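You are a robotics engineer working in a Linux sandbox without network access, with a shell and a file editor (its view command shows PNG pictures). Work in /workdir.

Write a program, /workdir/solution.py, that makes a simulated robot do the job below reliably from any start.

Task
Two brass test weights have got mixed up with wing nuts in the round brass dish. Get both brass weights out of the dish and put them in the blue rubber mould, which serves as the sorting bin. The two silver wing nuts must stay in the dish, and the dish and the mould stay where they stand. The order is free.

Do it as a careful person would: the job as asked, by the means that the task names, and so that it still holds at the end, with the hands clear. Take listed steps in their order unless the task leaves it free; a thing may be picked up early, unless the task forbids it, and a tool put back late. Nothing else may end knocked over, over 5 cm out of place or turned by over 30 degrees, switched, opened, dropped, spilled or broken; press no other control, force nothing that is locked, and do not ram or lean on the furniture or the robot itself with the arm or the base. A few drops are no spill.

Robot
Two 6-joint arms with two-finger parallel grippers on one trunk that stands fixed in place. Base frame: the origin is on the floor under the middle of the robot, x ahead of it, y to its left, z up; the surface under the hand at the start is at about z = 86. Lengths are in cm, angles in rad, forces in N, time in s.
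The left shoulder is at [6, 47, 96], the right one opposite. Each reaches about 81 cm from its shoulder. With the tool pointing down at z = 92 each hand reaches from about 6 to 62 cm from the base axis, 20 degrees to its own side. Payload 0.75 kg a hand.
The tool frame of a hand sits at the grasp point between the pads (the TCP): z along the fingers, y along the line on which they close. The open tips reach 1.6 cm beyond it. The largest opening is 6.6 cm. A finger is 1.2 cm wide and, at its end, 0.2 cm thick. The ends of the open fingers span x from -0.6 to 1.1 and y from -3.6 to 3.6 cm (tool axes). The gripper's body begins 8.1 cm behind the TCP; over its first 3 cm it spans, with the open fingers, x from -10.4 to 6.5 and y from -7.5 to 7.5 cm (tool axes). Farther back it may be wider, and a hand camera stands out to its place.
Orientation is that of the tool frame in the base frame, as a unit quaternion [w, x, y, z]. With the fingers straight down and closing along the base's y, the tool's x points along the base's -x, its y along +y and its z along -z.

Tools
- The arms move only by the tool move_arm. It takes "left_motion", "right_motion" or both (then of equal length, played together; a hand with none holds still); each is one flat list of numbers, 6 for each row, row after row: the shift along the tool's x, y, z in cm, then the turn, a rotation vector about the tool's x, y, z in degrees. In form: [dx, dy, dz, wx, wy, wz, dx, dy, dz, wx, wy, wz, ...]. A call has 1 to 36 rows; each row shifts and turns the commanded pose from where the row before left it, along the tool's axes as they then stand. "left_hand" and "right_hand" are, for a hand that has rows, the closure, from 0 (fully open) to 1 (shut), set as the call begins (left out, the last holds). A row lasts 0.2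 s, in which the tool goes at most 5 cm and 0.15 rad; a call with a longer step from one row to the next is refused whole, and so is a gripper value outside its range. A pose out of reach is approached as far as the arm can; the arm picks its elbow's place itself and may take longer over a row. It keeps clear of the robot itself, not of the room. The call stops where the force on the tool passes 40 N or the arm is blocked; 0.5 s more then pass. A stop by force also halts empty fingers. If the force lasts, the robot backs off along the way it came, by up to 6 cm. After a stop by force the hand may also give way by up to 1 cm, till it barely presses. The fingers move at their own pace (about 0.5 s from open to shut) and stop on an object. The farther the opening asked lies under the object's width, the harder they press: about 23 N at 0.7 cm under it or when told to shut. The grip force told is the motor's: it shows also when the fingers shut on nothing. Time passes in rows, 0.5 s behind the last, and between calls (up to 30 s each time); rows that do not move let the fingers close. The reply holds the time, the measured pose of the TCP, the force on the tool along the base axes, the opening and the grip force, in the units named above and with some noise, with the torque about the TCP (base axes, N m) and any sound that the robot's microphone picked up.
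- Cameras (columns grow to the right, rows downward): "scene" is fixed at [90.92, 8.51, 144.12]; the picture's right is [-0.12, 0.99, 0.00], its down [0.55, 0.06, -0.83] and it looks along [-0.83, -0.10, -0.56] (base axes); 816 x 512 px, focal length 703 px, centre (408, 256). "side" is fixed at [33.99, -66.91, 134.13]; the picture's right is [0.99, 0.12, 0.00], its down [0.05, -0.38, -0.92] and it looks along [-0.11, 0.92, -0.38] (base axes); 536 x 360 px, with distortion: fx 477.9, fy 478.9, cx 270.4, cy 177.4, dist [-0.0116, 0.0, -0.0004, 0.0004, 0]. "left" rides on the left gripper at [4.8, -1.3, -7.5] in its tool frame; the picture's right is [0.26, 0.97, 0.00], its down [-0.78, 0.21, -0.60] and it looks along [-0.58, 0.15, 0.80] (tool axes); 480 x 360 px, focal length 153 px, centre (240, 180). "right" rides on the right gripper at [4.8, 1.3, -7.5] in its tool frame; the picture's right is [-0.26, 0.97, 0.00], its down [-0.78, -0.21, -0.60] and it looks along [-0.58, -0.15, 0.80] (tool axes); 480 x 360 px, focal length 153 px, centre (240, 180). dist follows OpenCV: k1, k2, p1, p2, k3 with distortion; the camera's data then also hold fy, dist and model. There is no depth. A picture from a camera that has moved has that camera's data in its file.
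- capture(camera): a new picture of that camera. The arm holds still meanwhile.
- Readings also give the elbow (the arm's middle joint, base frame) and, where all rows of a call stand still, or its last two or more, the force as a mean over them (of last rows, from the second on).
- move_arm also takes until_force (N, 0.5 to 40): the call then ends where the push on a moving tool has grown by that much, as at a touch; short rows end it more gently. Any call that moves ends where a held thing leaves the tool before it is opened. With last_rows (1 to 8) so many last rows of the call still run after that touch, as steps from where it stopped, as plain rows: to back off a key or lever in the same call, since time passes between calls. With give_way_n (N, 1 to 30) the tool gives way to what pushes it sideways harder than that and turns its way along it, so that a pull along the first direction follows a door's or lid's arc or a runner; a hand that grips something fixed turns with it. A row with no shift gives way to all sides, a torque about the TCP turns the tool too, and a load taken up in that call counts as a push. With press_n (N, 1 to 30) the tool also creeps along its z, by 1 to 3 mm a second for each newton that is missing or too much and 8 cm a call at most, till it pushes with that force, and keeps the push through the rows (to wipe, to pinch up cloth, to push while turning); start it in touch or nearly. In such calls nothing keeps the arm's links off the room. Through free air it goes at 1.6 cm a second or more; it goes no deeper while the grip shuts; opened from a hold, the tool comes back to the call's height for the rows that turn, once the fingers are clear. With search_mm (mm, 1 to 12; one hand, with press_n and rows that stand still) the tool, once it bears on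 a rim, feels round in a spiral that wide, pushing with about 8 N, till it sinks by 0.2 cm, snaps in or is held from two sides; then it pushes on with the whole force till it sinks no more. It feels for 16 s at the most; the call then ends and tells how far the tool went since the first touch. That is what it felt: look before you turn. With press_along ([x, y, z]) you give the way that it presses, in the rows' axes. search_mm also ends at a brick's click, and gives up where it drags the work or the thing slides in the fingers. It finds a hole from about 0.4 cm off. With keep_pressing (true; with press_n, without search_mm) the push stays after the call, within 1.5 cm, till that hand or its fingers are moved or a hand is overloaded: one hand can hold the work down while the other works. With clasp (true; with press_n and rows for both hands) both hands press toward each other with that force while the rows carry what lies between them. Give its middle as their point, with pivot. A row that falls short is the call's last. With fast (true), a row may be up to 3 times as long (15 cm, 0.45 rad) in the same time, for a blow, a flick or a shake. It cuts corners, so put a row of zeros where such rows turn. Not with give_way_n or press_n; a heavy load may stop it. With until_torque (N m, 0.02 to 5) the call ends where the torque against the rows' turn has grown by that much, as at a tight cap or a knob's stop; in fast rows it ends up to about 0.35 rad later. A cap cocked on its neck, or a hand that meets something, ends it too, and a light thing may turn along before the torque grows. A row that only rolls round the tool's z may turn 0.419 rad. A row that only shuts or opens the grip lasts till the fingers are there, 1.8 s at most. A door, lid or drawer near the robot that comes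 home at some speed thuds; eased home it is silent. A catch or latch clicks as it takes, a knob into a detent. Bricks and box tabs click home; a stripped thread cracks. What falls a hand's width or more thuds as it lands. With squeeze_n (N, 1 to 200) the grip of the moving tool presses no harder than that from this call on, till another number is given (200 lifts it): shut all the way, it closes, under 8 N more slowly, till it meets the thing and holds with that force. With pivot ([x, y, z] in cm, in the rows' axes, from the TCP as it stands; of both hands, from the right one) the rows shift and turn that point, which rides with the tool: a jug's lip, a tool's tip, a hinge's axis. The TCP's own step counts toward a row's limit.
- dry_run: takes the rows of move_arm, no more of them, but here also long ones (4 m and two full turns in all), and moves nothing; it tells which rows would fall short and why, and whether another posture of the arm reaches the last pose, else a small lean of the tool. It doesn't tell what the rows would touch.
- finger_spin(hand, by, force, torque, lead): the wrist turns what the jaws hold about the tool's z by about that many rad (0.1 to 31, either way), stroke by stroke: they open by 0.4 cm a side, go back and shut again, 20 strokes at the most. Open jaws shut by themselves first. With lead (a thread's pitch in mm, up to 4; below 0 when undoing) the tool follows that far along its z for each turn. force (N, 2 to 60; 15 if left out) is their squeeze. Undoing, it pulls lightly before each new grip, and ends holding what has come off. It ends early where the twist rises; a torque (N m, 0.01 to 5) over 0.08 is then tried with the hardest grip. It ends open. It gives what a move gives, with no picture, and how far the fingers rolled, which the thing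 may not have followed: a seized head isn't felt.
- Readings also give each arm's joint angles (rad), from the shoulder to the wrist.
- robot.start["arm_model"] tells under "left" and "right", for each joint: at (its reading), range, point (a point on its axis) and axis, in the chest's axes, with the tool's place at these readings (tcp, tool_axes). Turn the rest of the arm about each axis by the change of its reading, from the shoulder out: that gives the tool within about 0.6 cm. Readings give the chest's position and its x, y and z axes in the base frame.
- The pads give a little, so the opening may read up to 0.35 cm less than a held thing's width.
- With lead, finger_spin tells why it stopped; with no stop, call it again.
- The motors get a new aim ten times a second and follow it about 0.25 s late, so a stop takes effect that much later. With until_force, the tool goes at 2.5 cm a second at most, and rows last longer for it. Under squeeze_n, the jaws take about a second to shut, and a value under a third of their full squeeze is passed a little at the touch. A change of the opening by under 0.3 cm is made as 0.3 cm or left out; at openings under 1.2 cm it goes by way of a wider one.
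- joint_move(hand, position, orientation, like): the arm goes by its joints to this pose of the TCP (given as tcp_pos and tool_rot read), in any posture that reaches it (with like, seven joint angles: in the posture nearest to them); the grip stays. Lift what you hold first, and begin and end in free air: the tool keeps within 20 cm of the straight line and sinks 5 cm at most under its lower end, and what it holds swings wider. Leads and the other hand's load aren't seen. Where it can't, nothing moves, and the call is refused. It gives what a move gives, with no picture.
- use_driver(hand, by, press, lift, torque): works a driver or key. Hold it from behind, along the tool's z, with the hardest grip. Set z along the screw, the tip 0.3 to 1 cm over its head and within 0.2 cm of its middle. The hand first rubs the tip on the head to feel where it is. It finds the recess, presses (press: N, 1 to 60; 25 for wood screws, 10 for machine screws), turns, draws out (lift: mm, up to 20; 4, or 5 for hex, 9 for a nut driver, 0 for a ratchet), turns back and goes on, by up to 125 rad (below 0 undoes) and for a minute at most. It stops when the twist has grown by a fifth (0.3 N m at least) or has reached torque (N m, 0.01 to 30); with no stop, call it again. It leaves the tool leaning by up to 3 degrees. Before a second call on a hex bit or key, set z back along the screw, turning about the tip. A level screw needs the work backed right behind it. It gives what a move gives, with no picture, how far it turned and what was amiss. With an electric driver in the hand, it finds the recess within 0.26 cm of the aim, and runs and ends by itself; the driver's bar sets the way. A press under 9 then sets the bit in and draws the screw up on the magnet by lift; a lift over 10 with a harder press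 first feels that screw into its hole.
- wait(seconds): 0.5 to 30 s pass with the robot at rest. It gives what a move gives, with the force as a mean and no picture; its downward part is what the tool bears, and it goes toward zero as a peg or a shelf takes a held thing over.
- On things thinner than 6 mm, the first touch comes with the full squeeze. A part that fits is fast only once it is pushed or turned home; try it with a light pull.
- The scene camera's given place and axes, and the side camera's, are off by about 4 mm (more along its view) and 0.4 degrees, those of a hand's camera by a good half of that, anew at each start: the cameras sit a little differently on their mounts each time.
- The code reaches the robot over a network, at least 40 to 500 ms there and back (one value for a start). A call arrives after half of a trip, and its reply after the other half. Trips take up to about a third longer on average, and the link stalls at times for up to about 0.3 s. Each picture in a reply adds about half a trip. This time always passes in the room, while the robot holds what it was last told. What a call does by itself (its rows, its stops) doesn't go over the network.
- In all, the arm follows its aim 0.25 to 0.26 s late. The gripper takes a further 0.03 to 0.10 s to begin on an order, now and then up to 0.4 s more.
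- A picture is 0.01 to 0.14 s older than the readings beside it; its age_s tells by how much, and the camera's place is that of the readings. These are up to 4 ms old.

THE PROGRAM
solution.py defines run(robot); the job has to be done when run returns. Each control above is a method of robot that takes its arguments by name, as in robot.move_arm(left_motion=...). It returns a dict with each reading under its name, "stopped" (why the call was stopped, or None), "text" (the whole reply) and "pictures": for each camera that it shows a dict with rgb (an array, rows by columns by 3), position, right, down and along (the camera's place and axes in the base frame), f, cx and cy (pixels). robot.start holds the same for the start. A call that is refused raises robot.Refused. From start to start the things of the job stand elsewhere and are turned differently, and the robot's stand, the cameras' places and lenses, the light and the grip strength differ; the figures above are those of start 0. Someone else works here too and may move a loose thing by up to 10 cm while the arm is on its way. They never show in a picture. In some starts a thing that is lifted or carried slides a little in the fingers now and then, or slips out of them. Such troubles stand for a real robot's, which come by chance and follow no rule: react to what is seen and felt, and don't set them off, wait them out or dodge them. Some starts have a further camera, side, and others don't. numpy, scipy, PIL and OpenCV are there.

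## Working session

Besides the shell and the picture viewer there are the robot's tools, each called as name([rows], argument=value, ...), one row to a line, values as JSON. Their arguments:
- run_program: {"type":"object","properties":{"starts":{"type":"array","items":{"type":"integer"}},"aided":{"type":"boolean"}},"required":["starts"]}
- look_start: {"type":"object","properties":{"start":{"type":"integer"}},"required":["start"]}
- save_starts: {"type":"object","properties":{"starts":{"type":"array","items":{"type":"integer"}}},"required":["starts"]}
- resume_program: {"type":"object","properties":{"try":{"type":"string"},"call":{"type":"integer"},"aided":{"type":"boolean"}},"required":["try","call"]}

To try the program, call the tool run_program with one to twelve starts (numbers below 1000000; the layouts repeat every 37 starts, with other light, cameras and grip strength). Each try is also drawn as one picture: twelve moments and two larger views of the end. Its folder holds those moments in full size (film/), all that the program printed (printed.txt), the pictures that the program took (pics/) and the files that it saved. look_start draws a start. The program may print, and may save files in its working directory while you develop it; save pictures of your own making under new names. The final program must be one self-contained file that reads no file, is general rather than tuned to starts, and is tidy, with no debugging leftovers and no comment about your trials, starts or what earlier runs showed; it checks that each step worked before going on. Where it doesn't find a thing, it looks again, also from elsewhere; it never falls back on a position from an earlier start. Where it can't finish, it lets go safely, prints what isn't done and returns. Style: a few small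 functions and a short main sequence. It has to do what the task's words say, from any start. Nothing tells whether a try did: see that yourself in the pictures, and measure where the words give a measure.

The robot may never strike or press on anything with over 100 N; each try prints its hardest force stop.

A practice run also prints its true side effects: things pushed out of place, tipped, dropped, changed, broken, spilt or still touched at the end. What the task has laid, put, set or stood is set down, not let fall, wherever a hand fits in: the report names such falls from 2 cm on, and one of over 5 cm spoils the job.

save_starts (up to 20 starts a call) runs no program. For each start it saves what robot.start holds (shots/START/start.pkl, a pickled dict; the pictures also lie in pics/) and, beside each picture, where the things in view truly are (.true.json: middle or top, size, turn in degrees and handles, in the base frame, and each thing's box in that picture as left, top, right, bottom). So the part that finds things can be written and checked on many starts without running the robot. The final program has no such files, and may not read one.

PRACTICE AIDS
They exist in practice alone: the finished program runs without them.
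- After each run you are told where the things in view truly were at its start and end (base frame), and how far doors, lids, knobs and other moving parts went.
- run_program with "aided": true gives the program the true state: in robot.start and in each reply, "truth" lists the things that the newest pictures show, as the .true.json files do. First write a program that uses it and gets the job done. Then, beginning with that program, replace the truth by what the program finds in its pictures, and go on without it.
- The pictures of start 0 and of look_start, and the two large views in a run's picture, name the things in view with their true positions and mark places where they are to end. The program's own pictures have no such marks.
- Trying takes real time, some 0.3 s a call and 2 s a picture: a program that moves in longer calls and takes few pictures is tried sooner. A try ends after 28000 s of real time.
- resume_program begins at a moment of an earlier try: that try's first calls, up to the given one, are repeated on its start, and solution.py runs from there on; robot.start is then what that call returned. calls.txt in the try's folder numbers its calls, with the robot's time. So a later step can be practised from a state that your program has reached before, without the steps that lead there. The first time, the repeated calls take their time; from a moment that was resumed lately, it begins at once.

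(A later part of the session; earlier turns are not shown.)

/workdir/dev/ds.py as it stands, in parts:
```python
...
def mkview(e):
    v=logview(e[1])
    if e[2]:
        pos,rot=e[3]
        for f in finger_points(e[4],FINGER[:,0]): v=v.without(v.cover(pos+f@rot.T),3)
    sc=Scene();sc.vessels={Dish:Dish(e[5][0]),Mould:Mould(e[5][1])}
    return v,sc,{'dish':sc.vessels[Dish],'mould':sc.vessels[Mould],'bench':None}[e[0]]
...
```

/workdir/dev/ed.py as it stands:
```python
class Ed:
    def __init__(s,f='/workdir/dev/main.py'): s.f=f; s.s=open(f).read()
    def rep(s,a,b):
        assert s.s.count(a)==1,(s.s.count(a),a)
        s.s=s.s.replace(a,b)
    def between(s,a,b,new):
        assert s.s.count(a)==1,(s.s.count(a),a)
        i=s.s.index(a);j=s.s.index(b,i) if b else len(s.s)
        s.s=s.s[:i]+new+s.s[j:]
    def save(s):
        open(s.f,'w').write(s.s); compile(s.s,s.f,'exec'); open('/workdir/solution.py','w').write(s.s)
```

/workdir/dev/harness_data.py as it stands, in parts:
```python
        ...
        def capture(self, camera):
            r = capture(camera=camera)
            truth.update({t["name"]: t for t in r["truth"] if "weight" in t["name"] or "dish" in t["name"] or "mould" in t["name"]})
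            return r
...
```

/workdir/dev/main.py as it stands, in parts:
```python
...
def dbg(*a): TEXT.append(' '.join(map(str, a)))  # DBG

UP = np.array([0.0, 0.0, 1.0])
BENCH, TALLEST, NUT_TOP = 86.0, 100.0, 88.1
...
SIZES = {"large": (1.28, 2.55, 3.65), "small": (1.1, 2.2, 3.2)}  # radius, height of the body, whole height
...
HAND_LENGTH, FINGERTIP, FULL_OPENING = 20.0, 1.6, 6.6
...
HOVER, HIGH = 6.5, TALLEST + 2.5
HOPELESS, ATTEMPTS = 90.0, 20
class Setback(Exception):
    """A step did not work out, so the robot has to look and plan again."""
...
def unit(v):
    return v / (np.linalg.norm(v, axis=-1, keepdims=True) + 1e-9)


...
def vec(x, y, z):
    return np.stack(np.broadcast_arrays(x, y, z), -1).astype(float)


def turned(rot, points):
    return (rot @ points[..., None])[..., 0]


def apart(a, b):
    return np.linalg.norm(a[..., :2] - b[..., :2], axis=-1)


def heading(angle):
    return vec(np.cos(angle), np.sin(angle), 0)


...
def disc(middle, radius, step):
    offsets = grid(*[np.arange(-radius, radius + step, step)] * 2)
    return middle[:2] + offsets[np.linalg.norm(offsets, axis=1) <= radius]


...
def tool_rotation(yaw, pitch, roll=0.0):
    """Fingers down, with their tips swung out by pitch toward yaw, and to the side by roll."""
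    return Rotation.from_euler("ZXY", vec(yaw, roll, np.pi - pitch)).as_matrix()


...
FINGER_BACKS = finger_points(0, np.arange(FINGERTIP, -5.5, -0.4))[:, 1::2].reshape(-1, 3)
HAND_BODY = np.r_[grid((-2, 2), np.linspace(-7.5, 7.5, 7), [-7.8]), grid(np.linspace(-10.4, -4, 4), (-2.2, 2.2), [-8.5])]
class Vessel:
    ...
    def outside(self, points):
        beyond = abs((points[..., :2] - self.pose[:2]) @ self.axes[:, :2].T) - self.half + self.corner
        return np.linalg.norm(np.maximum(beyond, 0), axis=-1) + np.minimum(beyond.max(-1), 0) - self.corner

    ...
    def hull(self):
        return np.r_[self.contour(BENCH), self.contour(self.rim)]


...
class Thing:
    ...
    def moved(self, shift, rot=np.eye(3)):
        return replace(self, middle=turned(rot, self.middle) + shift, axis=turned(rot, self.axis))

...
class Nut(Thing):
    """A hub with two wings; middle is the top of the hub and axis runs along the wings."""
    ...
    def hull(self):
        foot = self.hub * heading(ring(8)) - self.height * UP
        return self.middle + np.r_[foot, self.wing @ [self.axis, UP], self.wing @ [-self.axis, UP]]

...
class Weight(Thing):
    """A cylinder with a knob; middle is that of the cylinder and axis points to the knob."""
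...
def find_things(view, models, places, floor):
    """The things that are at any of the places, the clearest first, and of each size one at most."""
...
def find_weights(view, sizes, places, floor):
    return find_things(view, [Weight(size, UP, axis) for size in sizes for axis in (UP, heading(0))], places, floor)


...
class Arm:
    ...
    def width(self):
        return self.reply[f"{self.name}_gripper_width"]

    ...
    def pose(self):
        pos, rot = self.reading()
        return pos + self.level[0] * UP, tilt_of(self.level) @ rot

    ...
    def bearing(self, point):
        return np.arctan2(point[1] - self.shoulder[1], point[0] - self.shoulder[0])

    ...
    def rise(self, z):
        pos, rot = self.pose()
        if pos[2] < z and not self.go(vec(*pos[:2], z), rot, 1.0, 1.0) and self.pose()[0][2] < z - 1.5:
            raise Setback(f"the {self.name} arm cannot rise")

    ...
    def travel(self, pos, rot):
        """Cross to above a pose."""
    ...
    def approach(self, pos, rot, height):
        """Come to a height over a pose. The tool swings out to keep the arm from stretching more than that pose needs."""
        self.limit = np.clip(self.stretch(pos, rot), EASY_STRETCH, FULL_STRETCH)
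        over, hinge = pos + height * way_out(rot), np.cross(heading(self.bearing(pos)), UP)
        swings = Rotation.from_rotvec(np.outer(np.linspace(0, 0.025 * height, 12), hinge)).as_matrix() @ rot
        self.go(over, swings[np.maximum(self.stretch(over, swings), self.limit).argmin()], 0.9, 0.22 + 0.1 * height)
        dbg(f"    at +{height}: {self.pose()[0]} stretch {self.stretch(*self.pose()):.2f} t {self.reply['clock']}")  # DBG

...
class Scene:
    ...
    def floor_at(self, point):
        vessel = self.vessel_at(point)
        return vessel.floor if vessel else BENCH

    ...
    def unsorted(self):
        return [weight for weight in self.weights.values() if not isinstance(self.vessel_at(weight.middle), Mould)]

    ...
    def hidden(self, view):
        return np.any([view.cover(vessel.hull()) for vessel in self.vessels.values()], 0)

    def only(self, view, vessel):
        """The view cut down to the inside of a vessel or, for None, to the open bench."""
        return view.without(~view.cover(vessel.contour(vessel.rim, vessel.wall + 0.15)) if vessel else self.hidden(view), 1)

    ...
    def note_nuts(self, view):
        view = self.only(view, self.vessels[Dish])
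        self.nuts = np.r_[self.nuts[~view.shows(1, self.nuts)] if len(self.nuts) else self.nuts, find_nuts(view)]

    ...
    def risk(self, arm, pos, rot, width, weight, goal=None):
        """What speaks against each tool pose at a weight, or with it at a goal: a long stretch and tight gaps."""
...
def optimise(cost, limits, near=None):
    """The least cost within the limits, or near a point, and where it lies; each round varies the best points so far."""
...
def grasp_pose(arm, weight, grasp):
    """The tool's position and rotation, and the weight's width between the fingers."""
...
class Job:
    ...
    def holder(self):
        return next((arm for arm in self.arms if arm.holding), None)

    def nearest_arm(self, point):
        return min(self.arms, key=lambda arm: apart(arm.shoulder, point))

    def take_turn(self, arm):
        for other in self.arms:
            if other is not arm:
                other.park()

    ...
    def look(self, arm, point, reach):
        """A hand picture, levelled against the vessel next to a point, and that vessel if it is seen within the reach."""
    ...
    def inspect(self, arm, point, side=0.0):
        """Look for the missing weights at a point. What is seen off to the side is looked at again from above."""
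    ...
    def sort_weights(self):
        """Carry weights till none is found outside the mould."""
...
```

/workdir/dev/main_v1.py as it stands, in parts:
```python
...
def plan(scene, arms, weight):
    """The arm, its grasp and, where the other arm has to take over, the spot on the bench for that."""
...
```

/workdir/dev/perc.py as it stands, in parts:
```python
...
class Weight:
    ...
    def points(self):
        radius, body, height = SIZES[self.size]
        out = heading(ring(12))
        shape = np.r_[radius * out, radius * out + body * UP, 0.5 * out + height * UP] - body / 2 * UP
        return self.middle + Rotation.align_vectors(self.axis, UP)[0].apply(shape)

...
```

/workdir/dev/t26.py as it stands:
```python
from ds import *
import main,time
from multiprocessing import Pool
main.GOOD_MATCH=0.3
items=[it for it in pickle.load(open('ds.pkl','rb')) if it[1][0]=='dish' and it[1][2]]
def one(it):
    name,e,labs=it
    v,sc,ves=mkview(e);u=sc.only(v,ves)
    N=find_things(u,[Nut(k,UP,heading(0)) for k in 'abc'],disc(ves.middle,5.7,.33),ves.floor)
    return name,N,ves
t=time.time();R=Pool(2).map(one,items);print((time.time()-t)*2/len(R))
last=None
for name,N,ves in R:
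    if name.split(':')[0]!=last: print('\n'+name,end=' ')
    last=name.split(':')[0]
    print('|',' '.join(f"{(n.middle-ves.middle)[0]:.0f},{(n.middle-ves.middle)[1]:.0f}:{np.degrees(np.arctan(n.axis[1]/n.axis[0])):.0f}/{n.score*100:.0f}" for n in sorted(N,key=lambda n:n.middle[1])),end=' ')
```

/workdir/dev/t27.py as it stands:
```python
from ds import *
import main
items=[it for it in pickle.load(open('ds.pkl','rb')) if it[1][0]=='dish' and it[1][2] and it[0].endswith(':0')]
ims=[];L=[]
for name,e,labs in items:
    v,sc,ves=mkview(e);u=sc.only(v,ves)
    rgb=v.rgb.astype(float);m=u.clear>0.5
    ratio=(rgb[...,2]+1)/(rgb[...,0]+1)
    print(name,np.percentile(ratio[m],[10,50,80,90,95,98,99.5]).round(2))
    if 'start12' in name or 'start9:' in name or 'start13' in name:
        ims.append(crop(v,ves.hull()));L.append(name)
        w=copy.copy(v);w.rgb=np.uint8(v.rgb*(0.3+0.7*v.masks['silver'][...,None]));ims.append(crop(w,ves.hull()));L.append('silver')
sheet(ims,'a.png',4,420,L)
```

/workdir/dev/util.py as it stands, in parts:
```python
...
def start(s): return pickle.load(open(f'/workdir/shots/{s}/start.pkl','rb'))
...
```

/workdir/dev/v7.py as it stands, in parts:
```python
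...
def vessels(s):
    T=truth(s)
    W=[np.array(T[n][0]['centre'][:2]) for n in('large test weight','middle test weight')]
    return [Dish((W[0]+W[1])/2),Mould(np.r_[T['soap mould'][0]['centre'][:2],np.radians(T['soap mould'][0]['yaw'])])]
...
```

View /workdir/dev/a.png

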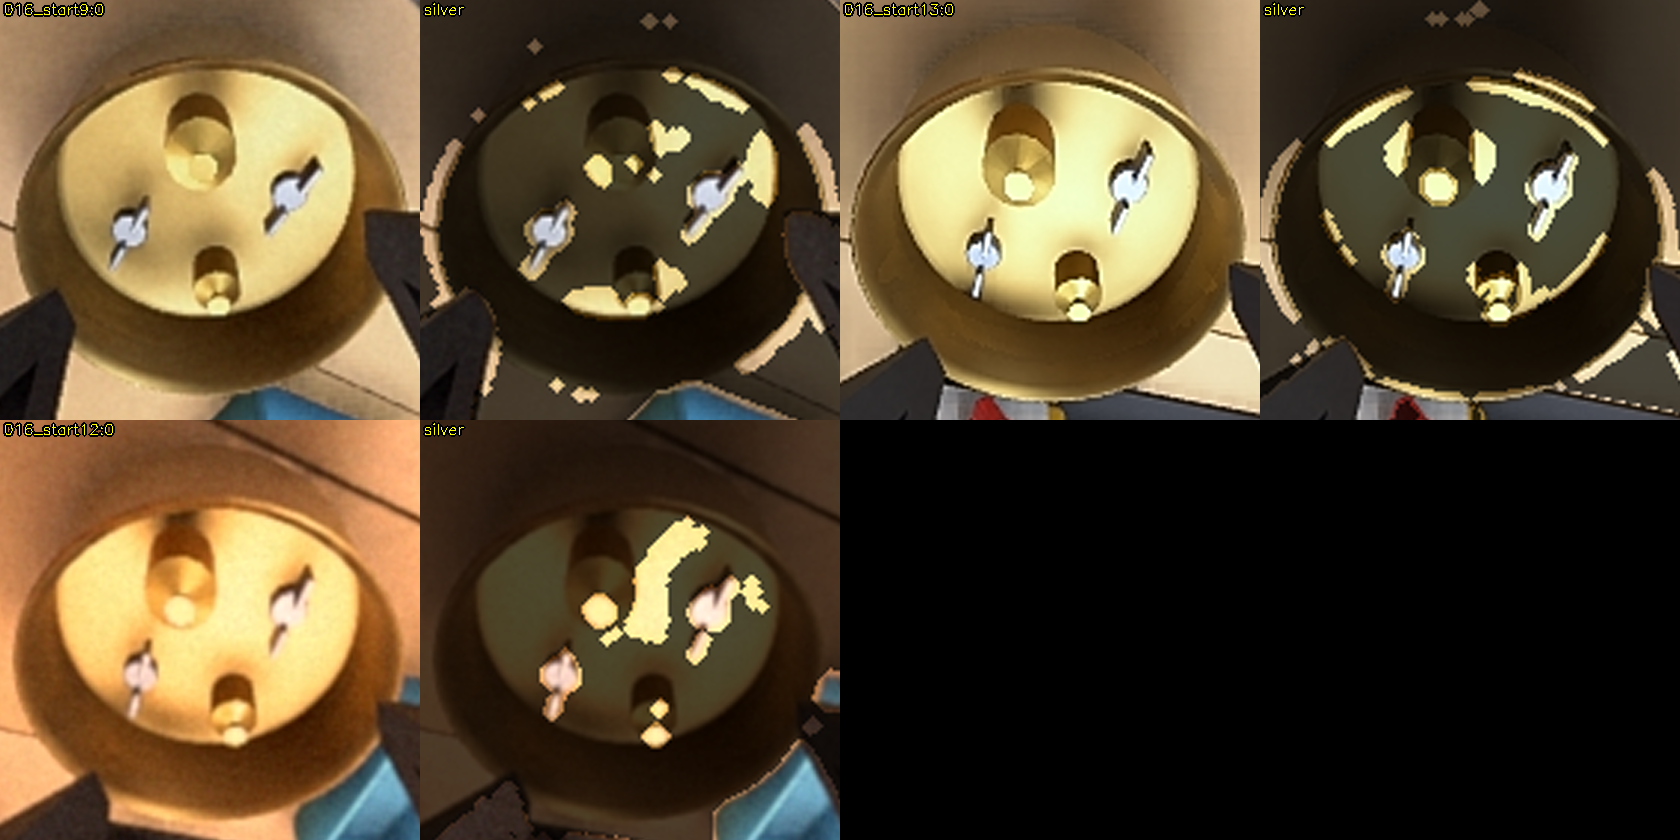

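```bash
cd /workdir/dev; python3 - <<'E'
from ed import Ed
e=Ed()
e.rep('''        bluer_than_around = np.clip(1.15 * cv2.blur(blue, (25, 25)) / cv2.blur(red + 0.01, (25, 25)), 0.6, 0.85)
''','')
e.rep('rgb[..., 2] > bluer_than_around * rgb[..., 0]','rgb[..., 2] > 0.86 * rgb[..., 1]')
e.save()
E
sed -i 's/rgb\[...,0\]+1/rgb[...,1]+1/; s/start9:/start32:/' t27.py; python3 t27.py; python3 t26.py
```

```text
016_start6:0 [0.24 0.57 0.69 0.74 0.78 0.95 1.04]
016_start9:0 [0.25 0.59 0.66 0.7  0.73 1.   1.07]
016_start13:0 [0.29 0.61 0.72 0.75 0.79 1.   1.07]
016_start33:0 [0.31 0.6  0.65 0.67 0.72 1.   1.1 ]
016_start35:0 [0.3  0.6  0.66 0.68 0.74 0.99 1.09]
016_start27:0 [0.29 0.62 0.79 0.86 0.91 0.98 1.01]
016_start12:0 [0.21 0.51 0.62 0.67 0.7  0.85 0.93]
016_start47:0 [0.27 0.58 0.71 0.76 0.84 0.99 1.03]
016_start32:0 [0.3  0.66 0.92 0.97 0.99 1.   1.01]
016_start21:0 [0.24 0.56 0.71 0.76 0.85 0.94 1.01]
0.3359537903143435

/018_start4:4 | 2,-3:-1/56 -3,2:1/84 | 3,-3:0/65 -3,2:2/88 | 3,-3:2/43 -3,2:2/64 | 3,-3:-6/72 -3,2:2/85 | 3,-3:1/39 -3,2:0/56 | 3,-3:-6/80 -3,2:2/68 | 3,-3:-4/52 | 3,-3:-3/63 -3,2:4/81 
/018_start5:3 | 2,-3:-3/68 | 2,-3:-15/86 -3,4:24/78 | 2,-3:-7/69 -3,4:41/51 | 2,-3:-4/77 -3,5:24/75 | 2,-3:-7/46 -4,4:39/49 | 2,-3:-5/94 -3,4:39/82 | -3,4:37/71 | 2,-3:-2/74 | 2,-3:-18/41 |  | 2,-3:-4/71 -4,4:26/72 
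019_start10:4 | 3,-2:-1/46 -3,2:2/70 | 3,-2:2/68 -3,2:2/81 | -3,2:3/60 | 2,-2:2/69 -3,2:2/85 4,3:80/34 |  | -3,2:4/59 | 3,-2:-1/47 -3,2:2/50 | -3,2:-1/47 
019_start11:4 | 3,-3:1/58 -2,2:0/76 | 3,-3:1/70 -3,2:1/93 | 2,-3:-8/74 -3,2:-1/61 | 2,-3:-1/86 -2,2:1/69 | 2,-3:-0/41 -2,3:0/61 | 3,-2:-0/88 -2,2:1/93 | 2,-3:-0/73 -2,3:-2/65 | 2,-3:1/69 -2,2:-1/74 | 3,-3:0/51 -2,3:-1/95 | 3,-2:-3/78 -2,2:-1/92 | 2,-3:1/68 -3,3:-2/84 
019_start14:4 | 3,-3:0/70 -2,4:-36/80 | 3,-2:-0/83 -2,4:-37/74 | 3,-3:-1/52 -2,4:-37/96 | 3,-3:-1/90 -2,4:-37/74 | 2,-2:15/44 -2,4:-38/85 | 3,-3:0/109 -2,4:-38/87 | 3,-3:-3/82 -2,4:-37/116 | 2,-2:1/80 -2,3:-35/31 | 2,-3:-3/61 -3,4:-40/77 | 2,-2:2/62 -3,4:-35/79 | -2,4:-41/76 
019_start17:4 | 2,-3:-5/63 -3,3:61/54 | 2,-3:-2/71 -3,3:61/56 | 2,-3:-5/44 -3,3:61/72 | 2,-3:1/67 -3,3:64/62 -4,4:41/32 | 2,-3:-4/53 -3,3:58/45 | 2,-3:-0/69 -3,3:65/63 | 2,-3:-4/75 -3,3:63/72 -4,3:45/36 | 2,-3:-3/73 -3,3:61/52 
019_start18:4 | 3,-2:-44/62 5,1:-64/34 -2,3:-3/84 | 3,-2:-42/67 -2,3:-3/88 | 3,-2:-43/54 1,-0:20/34 -2,3:-4/69 | 3,-2:-40/72 -2,3:-2/86 -4,3:44/47 | 3,-2:-42/47 -2,3:-3/48 | 4,-2:-42/70 -2,3:-4/92 2,5:-21/36 | 3,-2:-46/59 -2,3:-4/97 4,3:-40/30 | 3,-2:-40/53 -2,2:22/31 
/019_start8:4 | 3,-2:3/63 -3,2:3/87 | 3,-2:1/80 -3,2:5/90 | 3,-2:1/63 -3,2:2/55 | 3,-2:-1/87 -3,2:4/95 | 3,-2:15/57 -3,2:1/43 | 3,-2:5/98 -3,2:2/98 | 3,-2:4/79 -3,2:4/110 | 3,-2:4/106 -3,2:4/96 
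016_start44:15 | 2,-3:-6/53 1,4:36/33 | 2,-3:-3/82 1,4:38/56 | 2,-3:61/77 1,4:28/34 | 2,-3:61/91 1,4:37/53 | 2,-3:59/71 | 2,-3:59/69 1,4:27/61 | 1,4:26/59 
016_start39:5 | 2,-2:-4/60 -1,5:-22/58 | 3,-2:1/76 -1,5:2/46 | 3,-2:2/57 -1,5:-18/55 | 3,-2:2/60 -1,5:-18/48 | 3,-2:-4/62 -1,5:-21/54 | 3,-2:0/64 -1,5:-19/61 | 3,-2:-2/69 -1,5:-23/52 | 2,-2:-4/63 -1,5:-21/56 
016_start6:0 | 2,-3:-1/56 -2,3:-4/86 
016_start9:0 | 2,-3:-2/58 -2,3:-3/86 
016_start13:0 | 2,-3:-4/52 -2,3:-3/77 
016_start33:0 | 3,-2:-1/71 -3,2:1/92 
016_start35:0 | 2,-3:-5/58 -2,3:-4/83 
016_start27:0 | 2,-3:-1/58 -3,-0:-22/32 -2,2:-1/77 
016_start12:0 | 3,-2:-1/48 -3,2:1/48 
016_start47:0 | 2,-2:-3/52 -3,2:1/77 
016_start32:0 | 2,-2:-3/46 -1,-0:3/36 -3,2:1/73 
016_start21:0 | 3,-2:0/61 -2,2:-1/90 
```

View /workdir/dev/a.png

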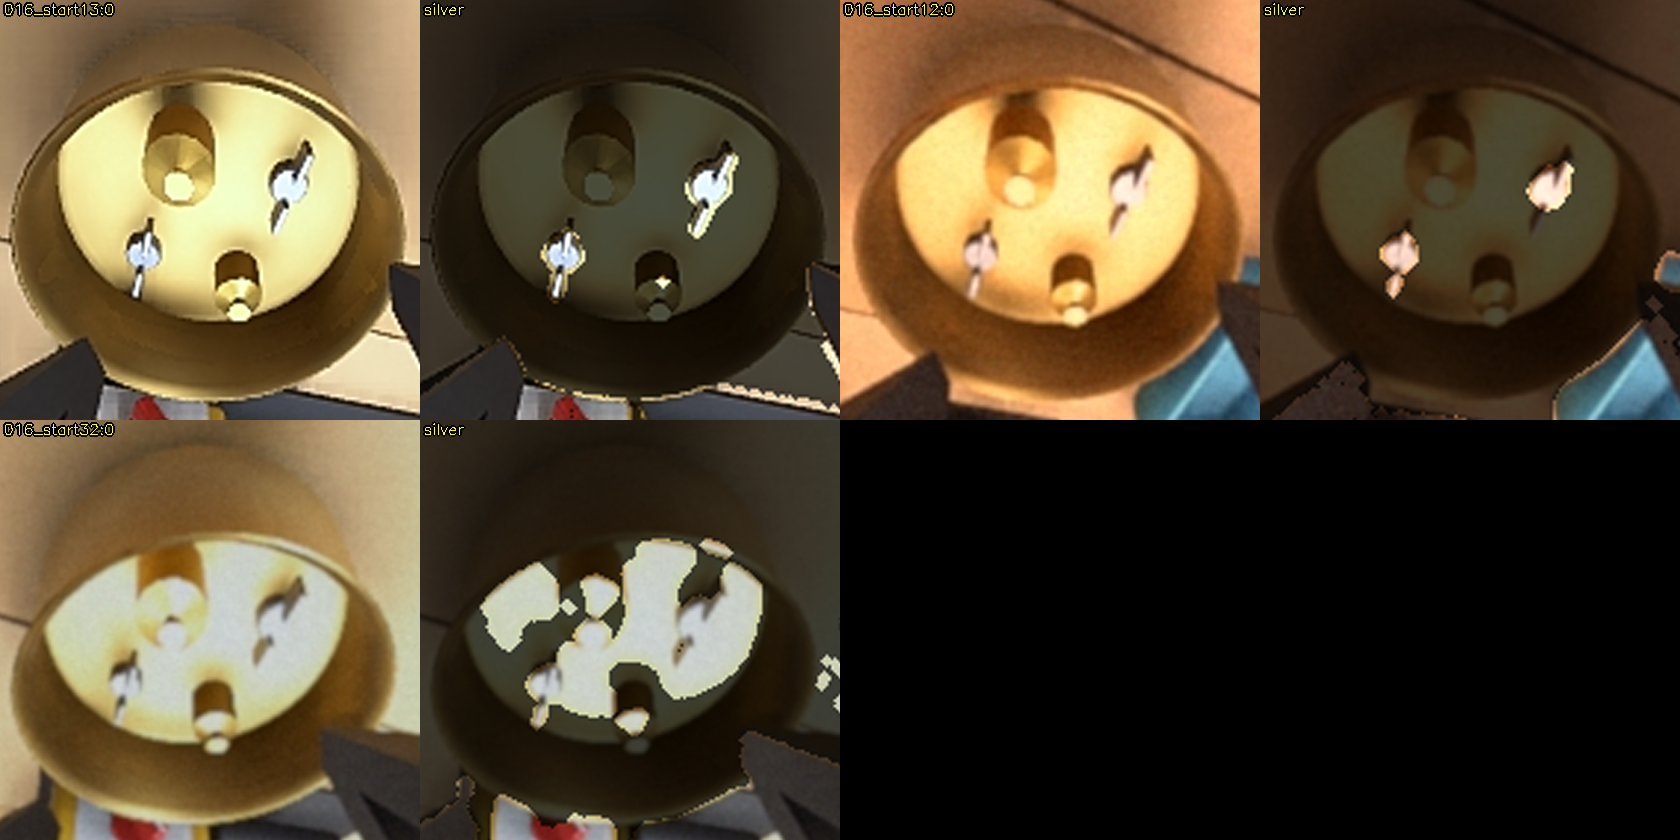

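```bash
cd /workdir/dev; cp main.py main_v4.py; python3 - <<'E'
from ed import Ed
import re
e=Ed()
e.s=re.sub(r'\b(weight|w|self|held|model|best|old|seen|expected)\.size\b',r'\1.name',e.s)
e.rep('0.86 * rgb[..., 1]','0.85 * rgb[..., 1]')
e.rep('from scipy.spatial import cKDTree\n','')
e.rep('BENCH, TALLEST, NUT_TOP = 86.0, 100.0, 88.1','BENCH, TALLEST = 86.0, 100.0')
e.rep('''GOOD_MATCH = 0.55
''','''NUTS = ("one nut", "other nut")
GOOD_MATCH = 0.55
''')
e.rep('''HOVER, HIGH = 6.5, TALLEST + 2.5
''','''HOVER, HIGH = 6.5, TALLEST + 2.5
DESCENT = (HOVER, 3.0, 1.0, 0.0)
SIDES = (0.0, 0.9, -0.9)  # from which a hand looks at a place
''')
e.rep('''    size: str
    middle: np.ndarray
    axis: np.ndarray
    score: float = 0.0
''','''    name: str
    middle: np.ndarray
    axis: np.ndarray
    score: float = 0.0
''')
e.rep('''    hub, height = 0.7, 0.85
''','''    hub, height, least_score = 0.7, 0.85, 0.4
''')
e.rep('''axis points to the knob."""
''','''axis points to the knob."""
    least_score = GOOD_MATCH
''')
e.rep('and of each size one at most','and of each name one at most')
e.rep('if not best or best.score < GOOD_MATCH:','if not best or best.score < best.least_score:')
e.between('def find_weights(','def track_weight','''def find_weights(view, names, places, floor):
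    return find_things(view, [Weight(name, UP, axis) for name in names for axis in (UP, heading(0))], places, floor)


def find_nuts(view, dish):
    return find_things(view, [Nut(name, UP, heading(0)) for name in NUTS], disc(dish.middle, 5.7, 0.33), dish.floor)


''')
e.between('def find_nuts(view):','def find_bench','')
e.rep('''        self.vessels, self.weights, self.nuts, self.failed_grasps = {}, {}, np.zeros((0, 3)), []
''','''        self.vessels, self.weights, self.failed_grasps = {}, {}, []
        self.nuts, self.first_headings, self.nuts_in_view = {}, {}, 0
''')
e.rep('''        return [size for size in SIZES if size not in self.weights]
''','''        return [name for name in SIZES if name not in self.weights]
''')
e.between('    def update(self, vessel):','    def hidden(','''    def turned_nuts(self):
        return [nut for nut in self.nuts.values() if abs(nut.axis @ self.first_headings[nut.name]) < np.cos(0.38)]

    def update(self, vessel):
        """Take a vessel's new pose; what was in it goes along."""
        old = self.vessels.get(type(vessel), vessel)
        for things in (self.weights, self.nuts):
            things.update({t.name: t.moved(vessel.middle - old.middle) for t in things.values() if old.outside(t.middle) < 0})
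        self.vessels[type(vessel)] = vessel

''')
e.between('    def note_nuts(','    def uncovered','''    def note_nuts(self, view):
        """Each nut in view is taken for the known one next to it. A hidden one stays where it was last seen."""
        def shifts(names):
            return sum(apart(nut.middle, self.nuts[name].middle) if name in self.nuts else 3 for name, nut in zip(names, found))

        found = find_nuts(self.only(view, self.vessels[Dish]), self.vessels[Dish])
        for name, nut in zip(min(NUTS, NUTS[::-1], key=shifts), found):
            self.nuts[name] = replace(nut, name=name)
            self.first_headings.setdefault(name, nut.axis)
        self.nuts_in_view = len(found)

''')
e.rep('before = [self.weights.pop(size) for size, w in list(self.weights.items()) if vessel.outside(w.middle) < 0]','before = [self.weights.pop(w.name) for w in list(self.weights.values()) if vessel.outside(w.middle) < 0]')
e.between('    def gap(self, points, camera, target, size):','        for vessel in self.vessels.values():\n            outside, beside','''    def gap(self, points, camera, target, name):
        """The least gap from each set of points, and from each camera's housing, to all but the named thing."""
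        z, things = points[..., 2], [*self.weights.values(), *self.nuts.values()]
        gaps = [z - self.floor_at(target) + 0.4] + [thing.gap(points) for thing in things if thing.name != name]
''')
e.between('        if len(self.nuts):\n','        return np.min(gaps','')
e.between('    def risk(self','        upper = ','''    def risk(self, arm, pos, rot, width, thing, goal=None):
        """What speaks against each tool pose at a thing, or with it at a goal: a long stretch and tight gaps."""
        pos, rot, load = pos[:, None], rot[:, None], [] if goal is None else [thing.hull()]
        fingers = FINGER_BACKS + np.sign(FINGER_BACKS) * vec(0, width[:, None] / 2, 0)
        fingers, body, camera = (pos + turned(rot, part) for part in (fingers, HAND_BODY, arm.camera))
        gap = self.gap(np.concatenate([fingers, body] + load, 1), camera, goal if load else thing.middle, thing.name)
''')
e.rep('''(0.2, 3.5), (-4.5, 4.5), (-4.5, 4.5)]
''','''(0.2, 3.5), (-4.5, 4.5), (-4.5, 4.5)]
# A pinch on a nut's wing: yaw, pitch, opening, roll, and by its sign which wing.
PINCH = [(-1.9, 1.9), (-0.6, 1.0), (1.8, 2.8), (-0.3, 0.3), (-1, 1)]
''')
e.rep('''    return arm, trip, spot

''','''    return arm, trip, spot


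def pinch_pose(arm, nut, pinch):
    yaw, pitch, _, roll, wing = pinch.T
    rot = tool_rotation(arm.bearing(nut.middle) + yaw, pitch, roll)
    return nut.middle + 1.3 * np.sign(wing)[..., None] * nut.axis - turned(rot, vec(0.4, 0, FINGERTIP - 0.1)), rot


def pinch_cost(scene, arm, nut, pinches):
    """Shutting fingers turn a wing their own way, unless it stands too far across them."""
    yaw, pitch, opening, roll, _ = pinches.T
    pos, rot = pinch_pose(arm, nut, pinches)
    turn, rest = (np.arcsin(abs(rot[..., 1] @ unit(axis))) for axis in (nut.axis, scene.first_headings[nut.name]))
    return (scene.risk(arm, pos, rot, opening, nut) + 0.2 * yaw ** 2 + (pitch / 0.6) ** 2 + (roll / 0.2) ** 2
            + 2 * (2.8 - opening) ** 2 + 15 * rest + 300 * np.maximum(turn - 0.65, 0) ** 2)


def plan_pinch(scene, arms, nut):
    """The arm and the pinch that turn a nut back toward its first heading."""
    plans = [(*optimise(lambda pinches: pinch_cost(scene, arm, nut, pinches), PINCH), arm) for arm in arms]
    cost, pinch, arm = min(plans, key=lambda plan: plan[0])
    pinch_cost(scene, arm, nut, pinch[None]); dbg(f"    PINCH {nut.middle} {nut.axis} {arm.name} cost {cost:.1f} {pinch} {scene.info}")  # DBG
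    if cost > HOPELESS / 2:
        raise Setback("no arm can turn the wing nut back")
    return arm, pinch

''')
e.rep('for side in (0.0, 0.9, -0.9):','for side in np.roll(SIDES, len(scene.failed_grasps)):')
e.rep('''        arm.travel(*grasp_pose(arm, weight, trip)[:2])
        for height in (HOVER, 3.0, 1.0, 0.0):
''','''        pos, rot, _ = grasp_pose(arm, weight, trip)
        self.scene.failed_grasps.append((weight.middle, rot))
        arm.travel(pos, rot)
        for height in DESCENT:
''')
e.rep('''        self.scene.failed_grasps.append((weight.middle, rot))
        dbg(f"    miss''','''        dbg(f"    miss''')
e.rep('''        arm.rise(pos[2] + HOVER)
''','''        arm.withdraw()
''')
e.rep('''        arm.rise(arm.pose()[0][2] + HOVER)
''','''        arm.withdraw()
''')
e.rep('''        for height in (HOVER, 3.0, 1.0, 0.0):
''','''        for height in DESCENT:
''')
e.rep('''    def grip(self, width):''','''    def withdraw(self):
        self.approach(*self.pose(), HOVER)

    def grip(self, width):''')
e.rep('''    def back_off(self):''','''    def turn_back(self, nut):
        """Come down on a wing of a nut in steps and pinch it, without lifting the nut."""
        arm, pinch = plan_pinch(self.scene, self.arms, nut)
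        self.take_turn(arm)
        arm.travel(*pinch_pose(arm, nut, pinch))
        arm.grip(pinch[2])
        for height in DESCENT:
            arm.approach(*pinch_pose(arm, nut, pinch), height)
            view, dish = self.look(arm, nut.middle, 3.5)
            if dish:
                self.scene.note_nuts(view)
            seen = self.scene.nuts[nut.name]
            if apart(seen.middle, nut.middle) > 2.5 or abs(seen.axis @ nut.axis) < 0.9 or height == HOVER and not dish:
                raise Setback("the wing nut is no longer where it was")
            nut = replace(nut, middle=seen.middle)
        arm.grip(0)
        dbg(f"    pinched {arm.width}")  # DBG
        arm.grip(pinch[2])
        arm.withdraw()

    def check_nuts(self):
        """Look into the dish till both nuts are seen lying as they did; turn back one that was knocked round."""
        for side in 3 * SIDES:
            middle = self.scene.vessels[Dish].middle
            self.inspect(self.nearest_arm(middle), middle, side)
            if self.scene.turned_nuts():
                self.turn_back(self.scene.turned_nuts()[0])
            elif self.scene.nuts_in_view == len(NUTS):
                return

    def back_off(self):''')
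e.rep('''        if not self.holder():
            self.scene.weights = {}
''','''        for weight in () if self.holder() else self.scene.unsorted():
            del self.scene.weights[weight.name]
''')
e.rep('''            job.sort_weights()
''','''            job.sort_weights()
            job.check_nuts()
''')
e.rep('''else "Both weights are in the mould.")
''','''else "Both weights are in the mould.")
        if self.scene.turned_nuts() or self.scene.nuts_in_view < len(NUTS):
            print("Not seen lying in the dish as before: a wing nut.")
''')
e.save()
E
grep -n "size" main.py | head -20
sed -i "s/sc.nuts=np.array.*/sc.nuts={k:Nut(k,np.r_[n['centre'][:2],87.25],heading(y)) for k,n in zip(NUTS,T['wing nut'])};sc.first_headings={k:heading(y) for k in NUTS}/" t8.py; python3 t8.py 0 7
```

```text
312:        size = np.linalg.norm(slope, axis=-1)
313:        field = (slope ** 2).sum(-1) / (size + 1e-4) / (cv2.GaussianBlur(size, (0, 0), 3) + 0.02)
315:        self.clear, self.blurred = np.ones(size.shape, np.float32), {}
351:        block = np.pad(pixels.ravel(), (0, 1000 - pixels.size % 1000)).reshape(-1, 1000)
353:        values = cv2.remap(np.float32(image), x, y, cv2.INTER_LINEAR).reshape(block.size, -1)
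354:        return values[:pixels.size].reshape(pixels.shape + image.shape[2:])
853:        jumps = 0.5 * (high - low) * 0.02 ** random.random((400, 1)) * random.normal(size=parents.shape)
0 large 1.8s
    trip left to None cost 5.0: [-46.  26.   0.] [1.27 1.59 0.41] gap 0.53 tall 0.0 stretch 58.6 pos [36.7  -8.47 88.98] -> [-52.  22.] [ 1.19  0.32 -1.72 -1.23] gap 0.72 tall 0.0 stretch 41.6 pos [35.92 14.38 89.51]
    trip right to None cost 12.4: [-26. -23.  -0.] [1.53 1.68 0.44] gap 0.74 tall 0.0 stretch 58.0 pos [37.53 -8.36 88.57] -> [28. 48.] [ 1.2   1.41 -1.59  0.32] gap 0.49 tall 0.0 stretch 57.3 pos [36.01 15.86 90.77]
    ROUTE left None [5.0, 12.4]
0 small 1.8s
    trip left to None cost 8.5: [53. 25. -0.] [1.04 1.03 0.43] gap 0.30 tall 0.0 stretch 58.7 pos [41.02 -4.39 89.2 ] -> [-34.  19.] [ 0.98  0.35  2.35 -0.6 ] gap 0.66 tall 0.0 stretch 43.4 pos [39.91 14.88 89.77]
    trip right to None cost 9.3: [-16.  30.   3.] [1.64 1.12 0.46] gap 0.77 tall 0.0 stretch 46.6 pos [40.97 -4.62 89.1 ] -> [14. 42.] [1.19 1.27 0.34 1.4 ] gap 0.43 tall 0.0 stretch 58.6 pos [37.81 16.14 90.56]
    ROUTE left None [8.5, 9.3]
7 large 4.9s
    trip right to None cost 21.2: [13. 13. -1.] [1.06 1.07 0.58] gap 0.29 tall 0.0 stretch 57.7 pos [ 61.17 -22.18  89.57] -> [-9. 41.] [ 0.91  1.45 -2.88 -0.01] gap 0.39 tall 0.0 stretch 58.7 pos [59.13 -0.48 91.45]
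    handover [43.  0. 86.] cost 0.1 room 9.0 gap 12.4
    trip right to [43.  0. 86.] cost 7.4: [12. 10. -1.] [1.17 1.13 0.47] gap 0.30 tall 0.0 stretch 58.4 pos [ 61.14 -22.2   89.48] -> [-4. 13.] [1.2  0.3  0.34 2.05] gap 0.70 tall 0.0 stretch 56.8 pos [43.08  0.09 89.45]
    trip left to None cost 15.2: [12. 34.  0.] [1.7  1.03 0.5 ] gap 1.72 tall 0.0 stretch 49.4 pos [42.65  0.34 89.12] -> [-6. 47.] [ 1.2   1.6  -1.41 -1.24] gap 0.27 tall 0.0 stretch 58.7 pos [60.39 -1.03 91.32]
    trip right to None cost 13.8: [-19.  30.   1.] [1.63 1.06 0.51] gap 1.72 tall 0.0 stretch 51.4 pos [42.73 -0.16 89.13] -> [-10.  41.] [ 1.16  1.6  -2.79  0.04] gap 0.28 tall 0.0 stretch 58.5 pos [59.02 -0.53 91.35]
    ROUTE right None [1273.5, 21.2, 27.2]
7 small 4.9s
    trip right to None cost 18.1: [ 2. 31. -1.] [1.63 0.92 0.47] gap 0.73 tall 0.0 stretch 56.6 pos [ 65.71 -18.7   89.29] -> [-2. 48.] [ 1.13  1.63 -0.13  1.08] gap 0.17 tall 0.0 stretch 58.7 pos [61.59  0.34 91.08]
    handover [43.  0. 86.] cost 0.1 room 9.0 gap 12.4
    trip right to [43.  0. 86.] cost 2.4: [ 0. 27.  0.] [1.69 1.53 0.4 ] gap 0.74 tall 0.0 stretch 57.9 pos [ 65.76 -18.66  88.67] -> [-0. 25.] [ 1.2   0.32 -0.98  1.66] gap 0.72 tall 0.0 stretch 52.3 pos [42.78 -0.28 88.65]
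    trip left to None cost 16.6: [12. 41.  0.] [1.66 1.01 0.51] gap 1.37 tall 0.0 stretch 47.1 pos [42.47  0.41 88.73] -> [-8. 51.] [ 1.07  1.43 -0.64 -2.  ] gap 0.07 tall 0.0 stretch 58.7 pos [61.11 -1.69 90.7 ]
    trip right to None cost 17.8: [-20.  36.  -1.] [1.66 0.91 0.47] gap 1.47 tall 0.0 stretch 49.2 pos [42.5  -0.32 88.86] -> [-5. 49.] [1.19 1.71 0.15 1.12] gap 0.17 tall 0.0 stretch 58.7 pos [61.8   0.36 91.12]
    ROUTE right None [1368.2, 18.1, 25.0]
```

```bash
cd /workdir/dev; cat > harness_nuts.py <<'E'


_check = Job.check_nuts
def check(self):
    if not hasattr(self, "teased"):
        self.teased = True
        rnd = np.random.default_rng(int(abs(self.robot.start["left_tcp_pos"][0] * 100 + self.robot.start["right_tcp_pos"][1] * 1000)))
        first = dict(self.scene.first_headings)
        turns = rnd.uniform(0.6, 1.5, 2) * rnd.choice([-1, 1], 2)
        self.scene.first_headings = {k: Rotation.from_rotvec(t * UP).apply(a) for (k, a), t in zip(first.items(), turns)}
        try:
            _check(self)
        finally:
            self.scene.first_headings = first
        r = self.robot.capture(camera=self.nearest_arm(self.scene.vessels[Dish].middle).name)
        print("asked", np.degrees(turns).round(), [(t["centre"], t["yaw"], t.get("tilt")) for t in r["truth"] if "nut" in t["name"]])
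    _check(self)
Job.check_nuts = check
E
cat main.py harness_nuts.py > ../solution.py; python3 -c "
from ds import *
it=pickle.load(open('ds.pkl','rb'))[5];v,sc,ves=mkview(it[1]);print(find_weights(v,['large'],np.zeros((0,2)),86), find_weights(v,[],np.zeros((0,2)),86))"
```

```text
[] []
```

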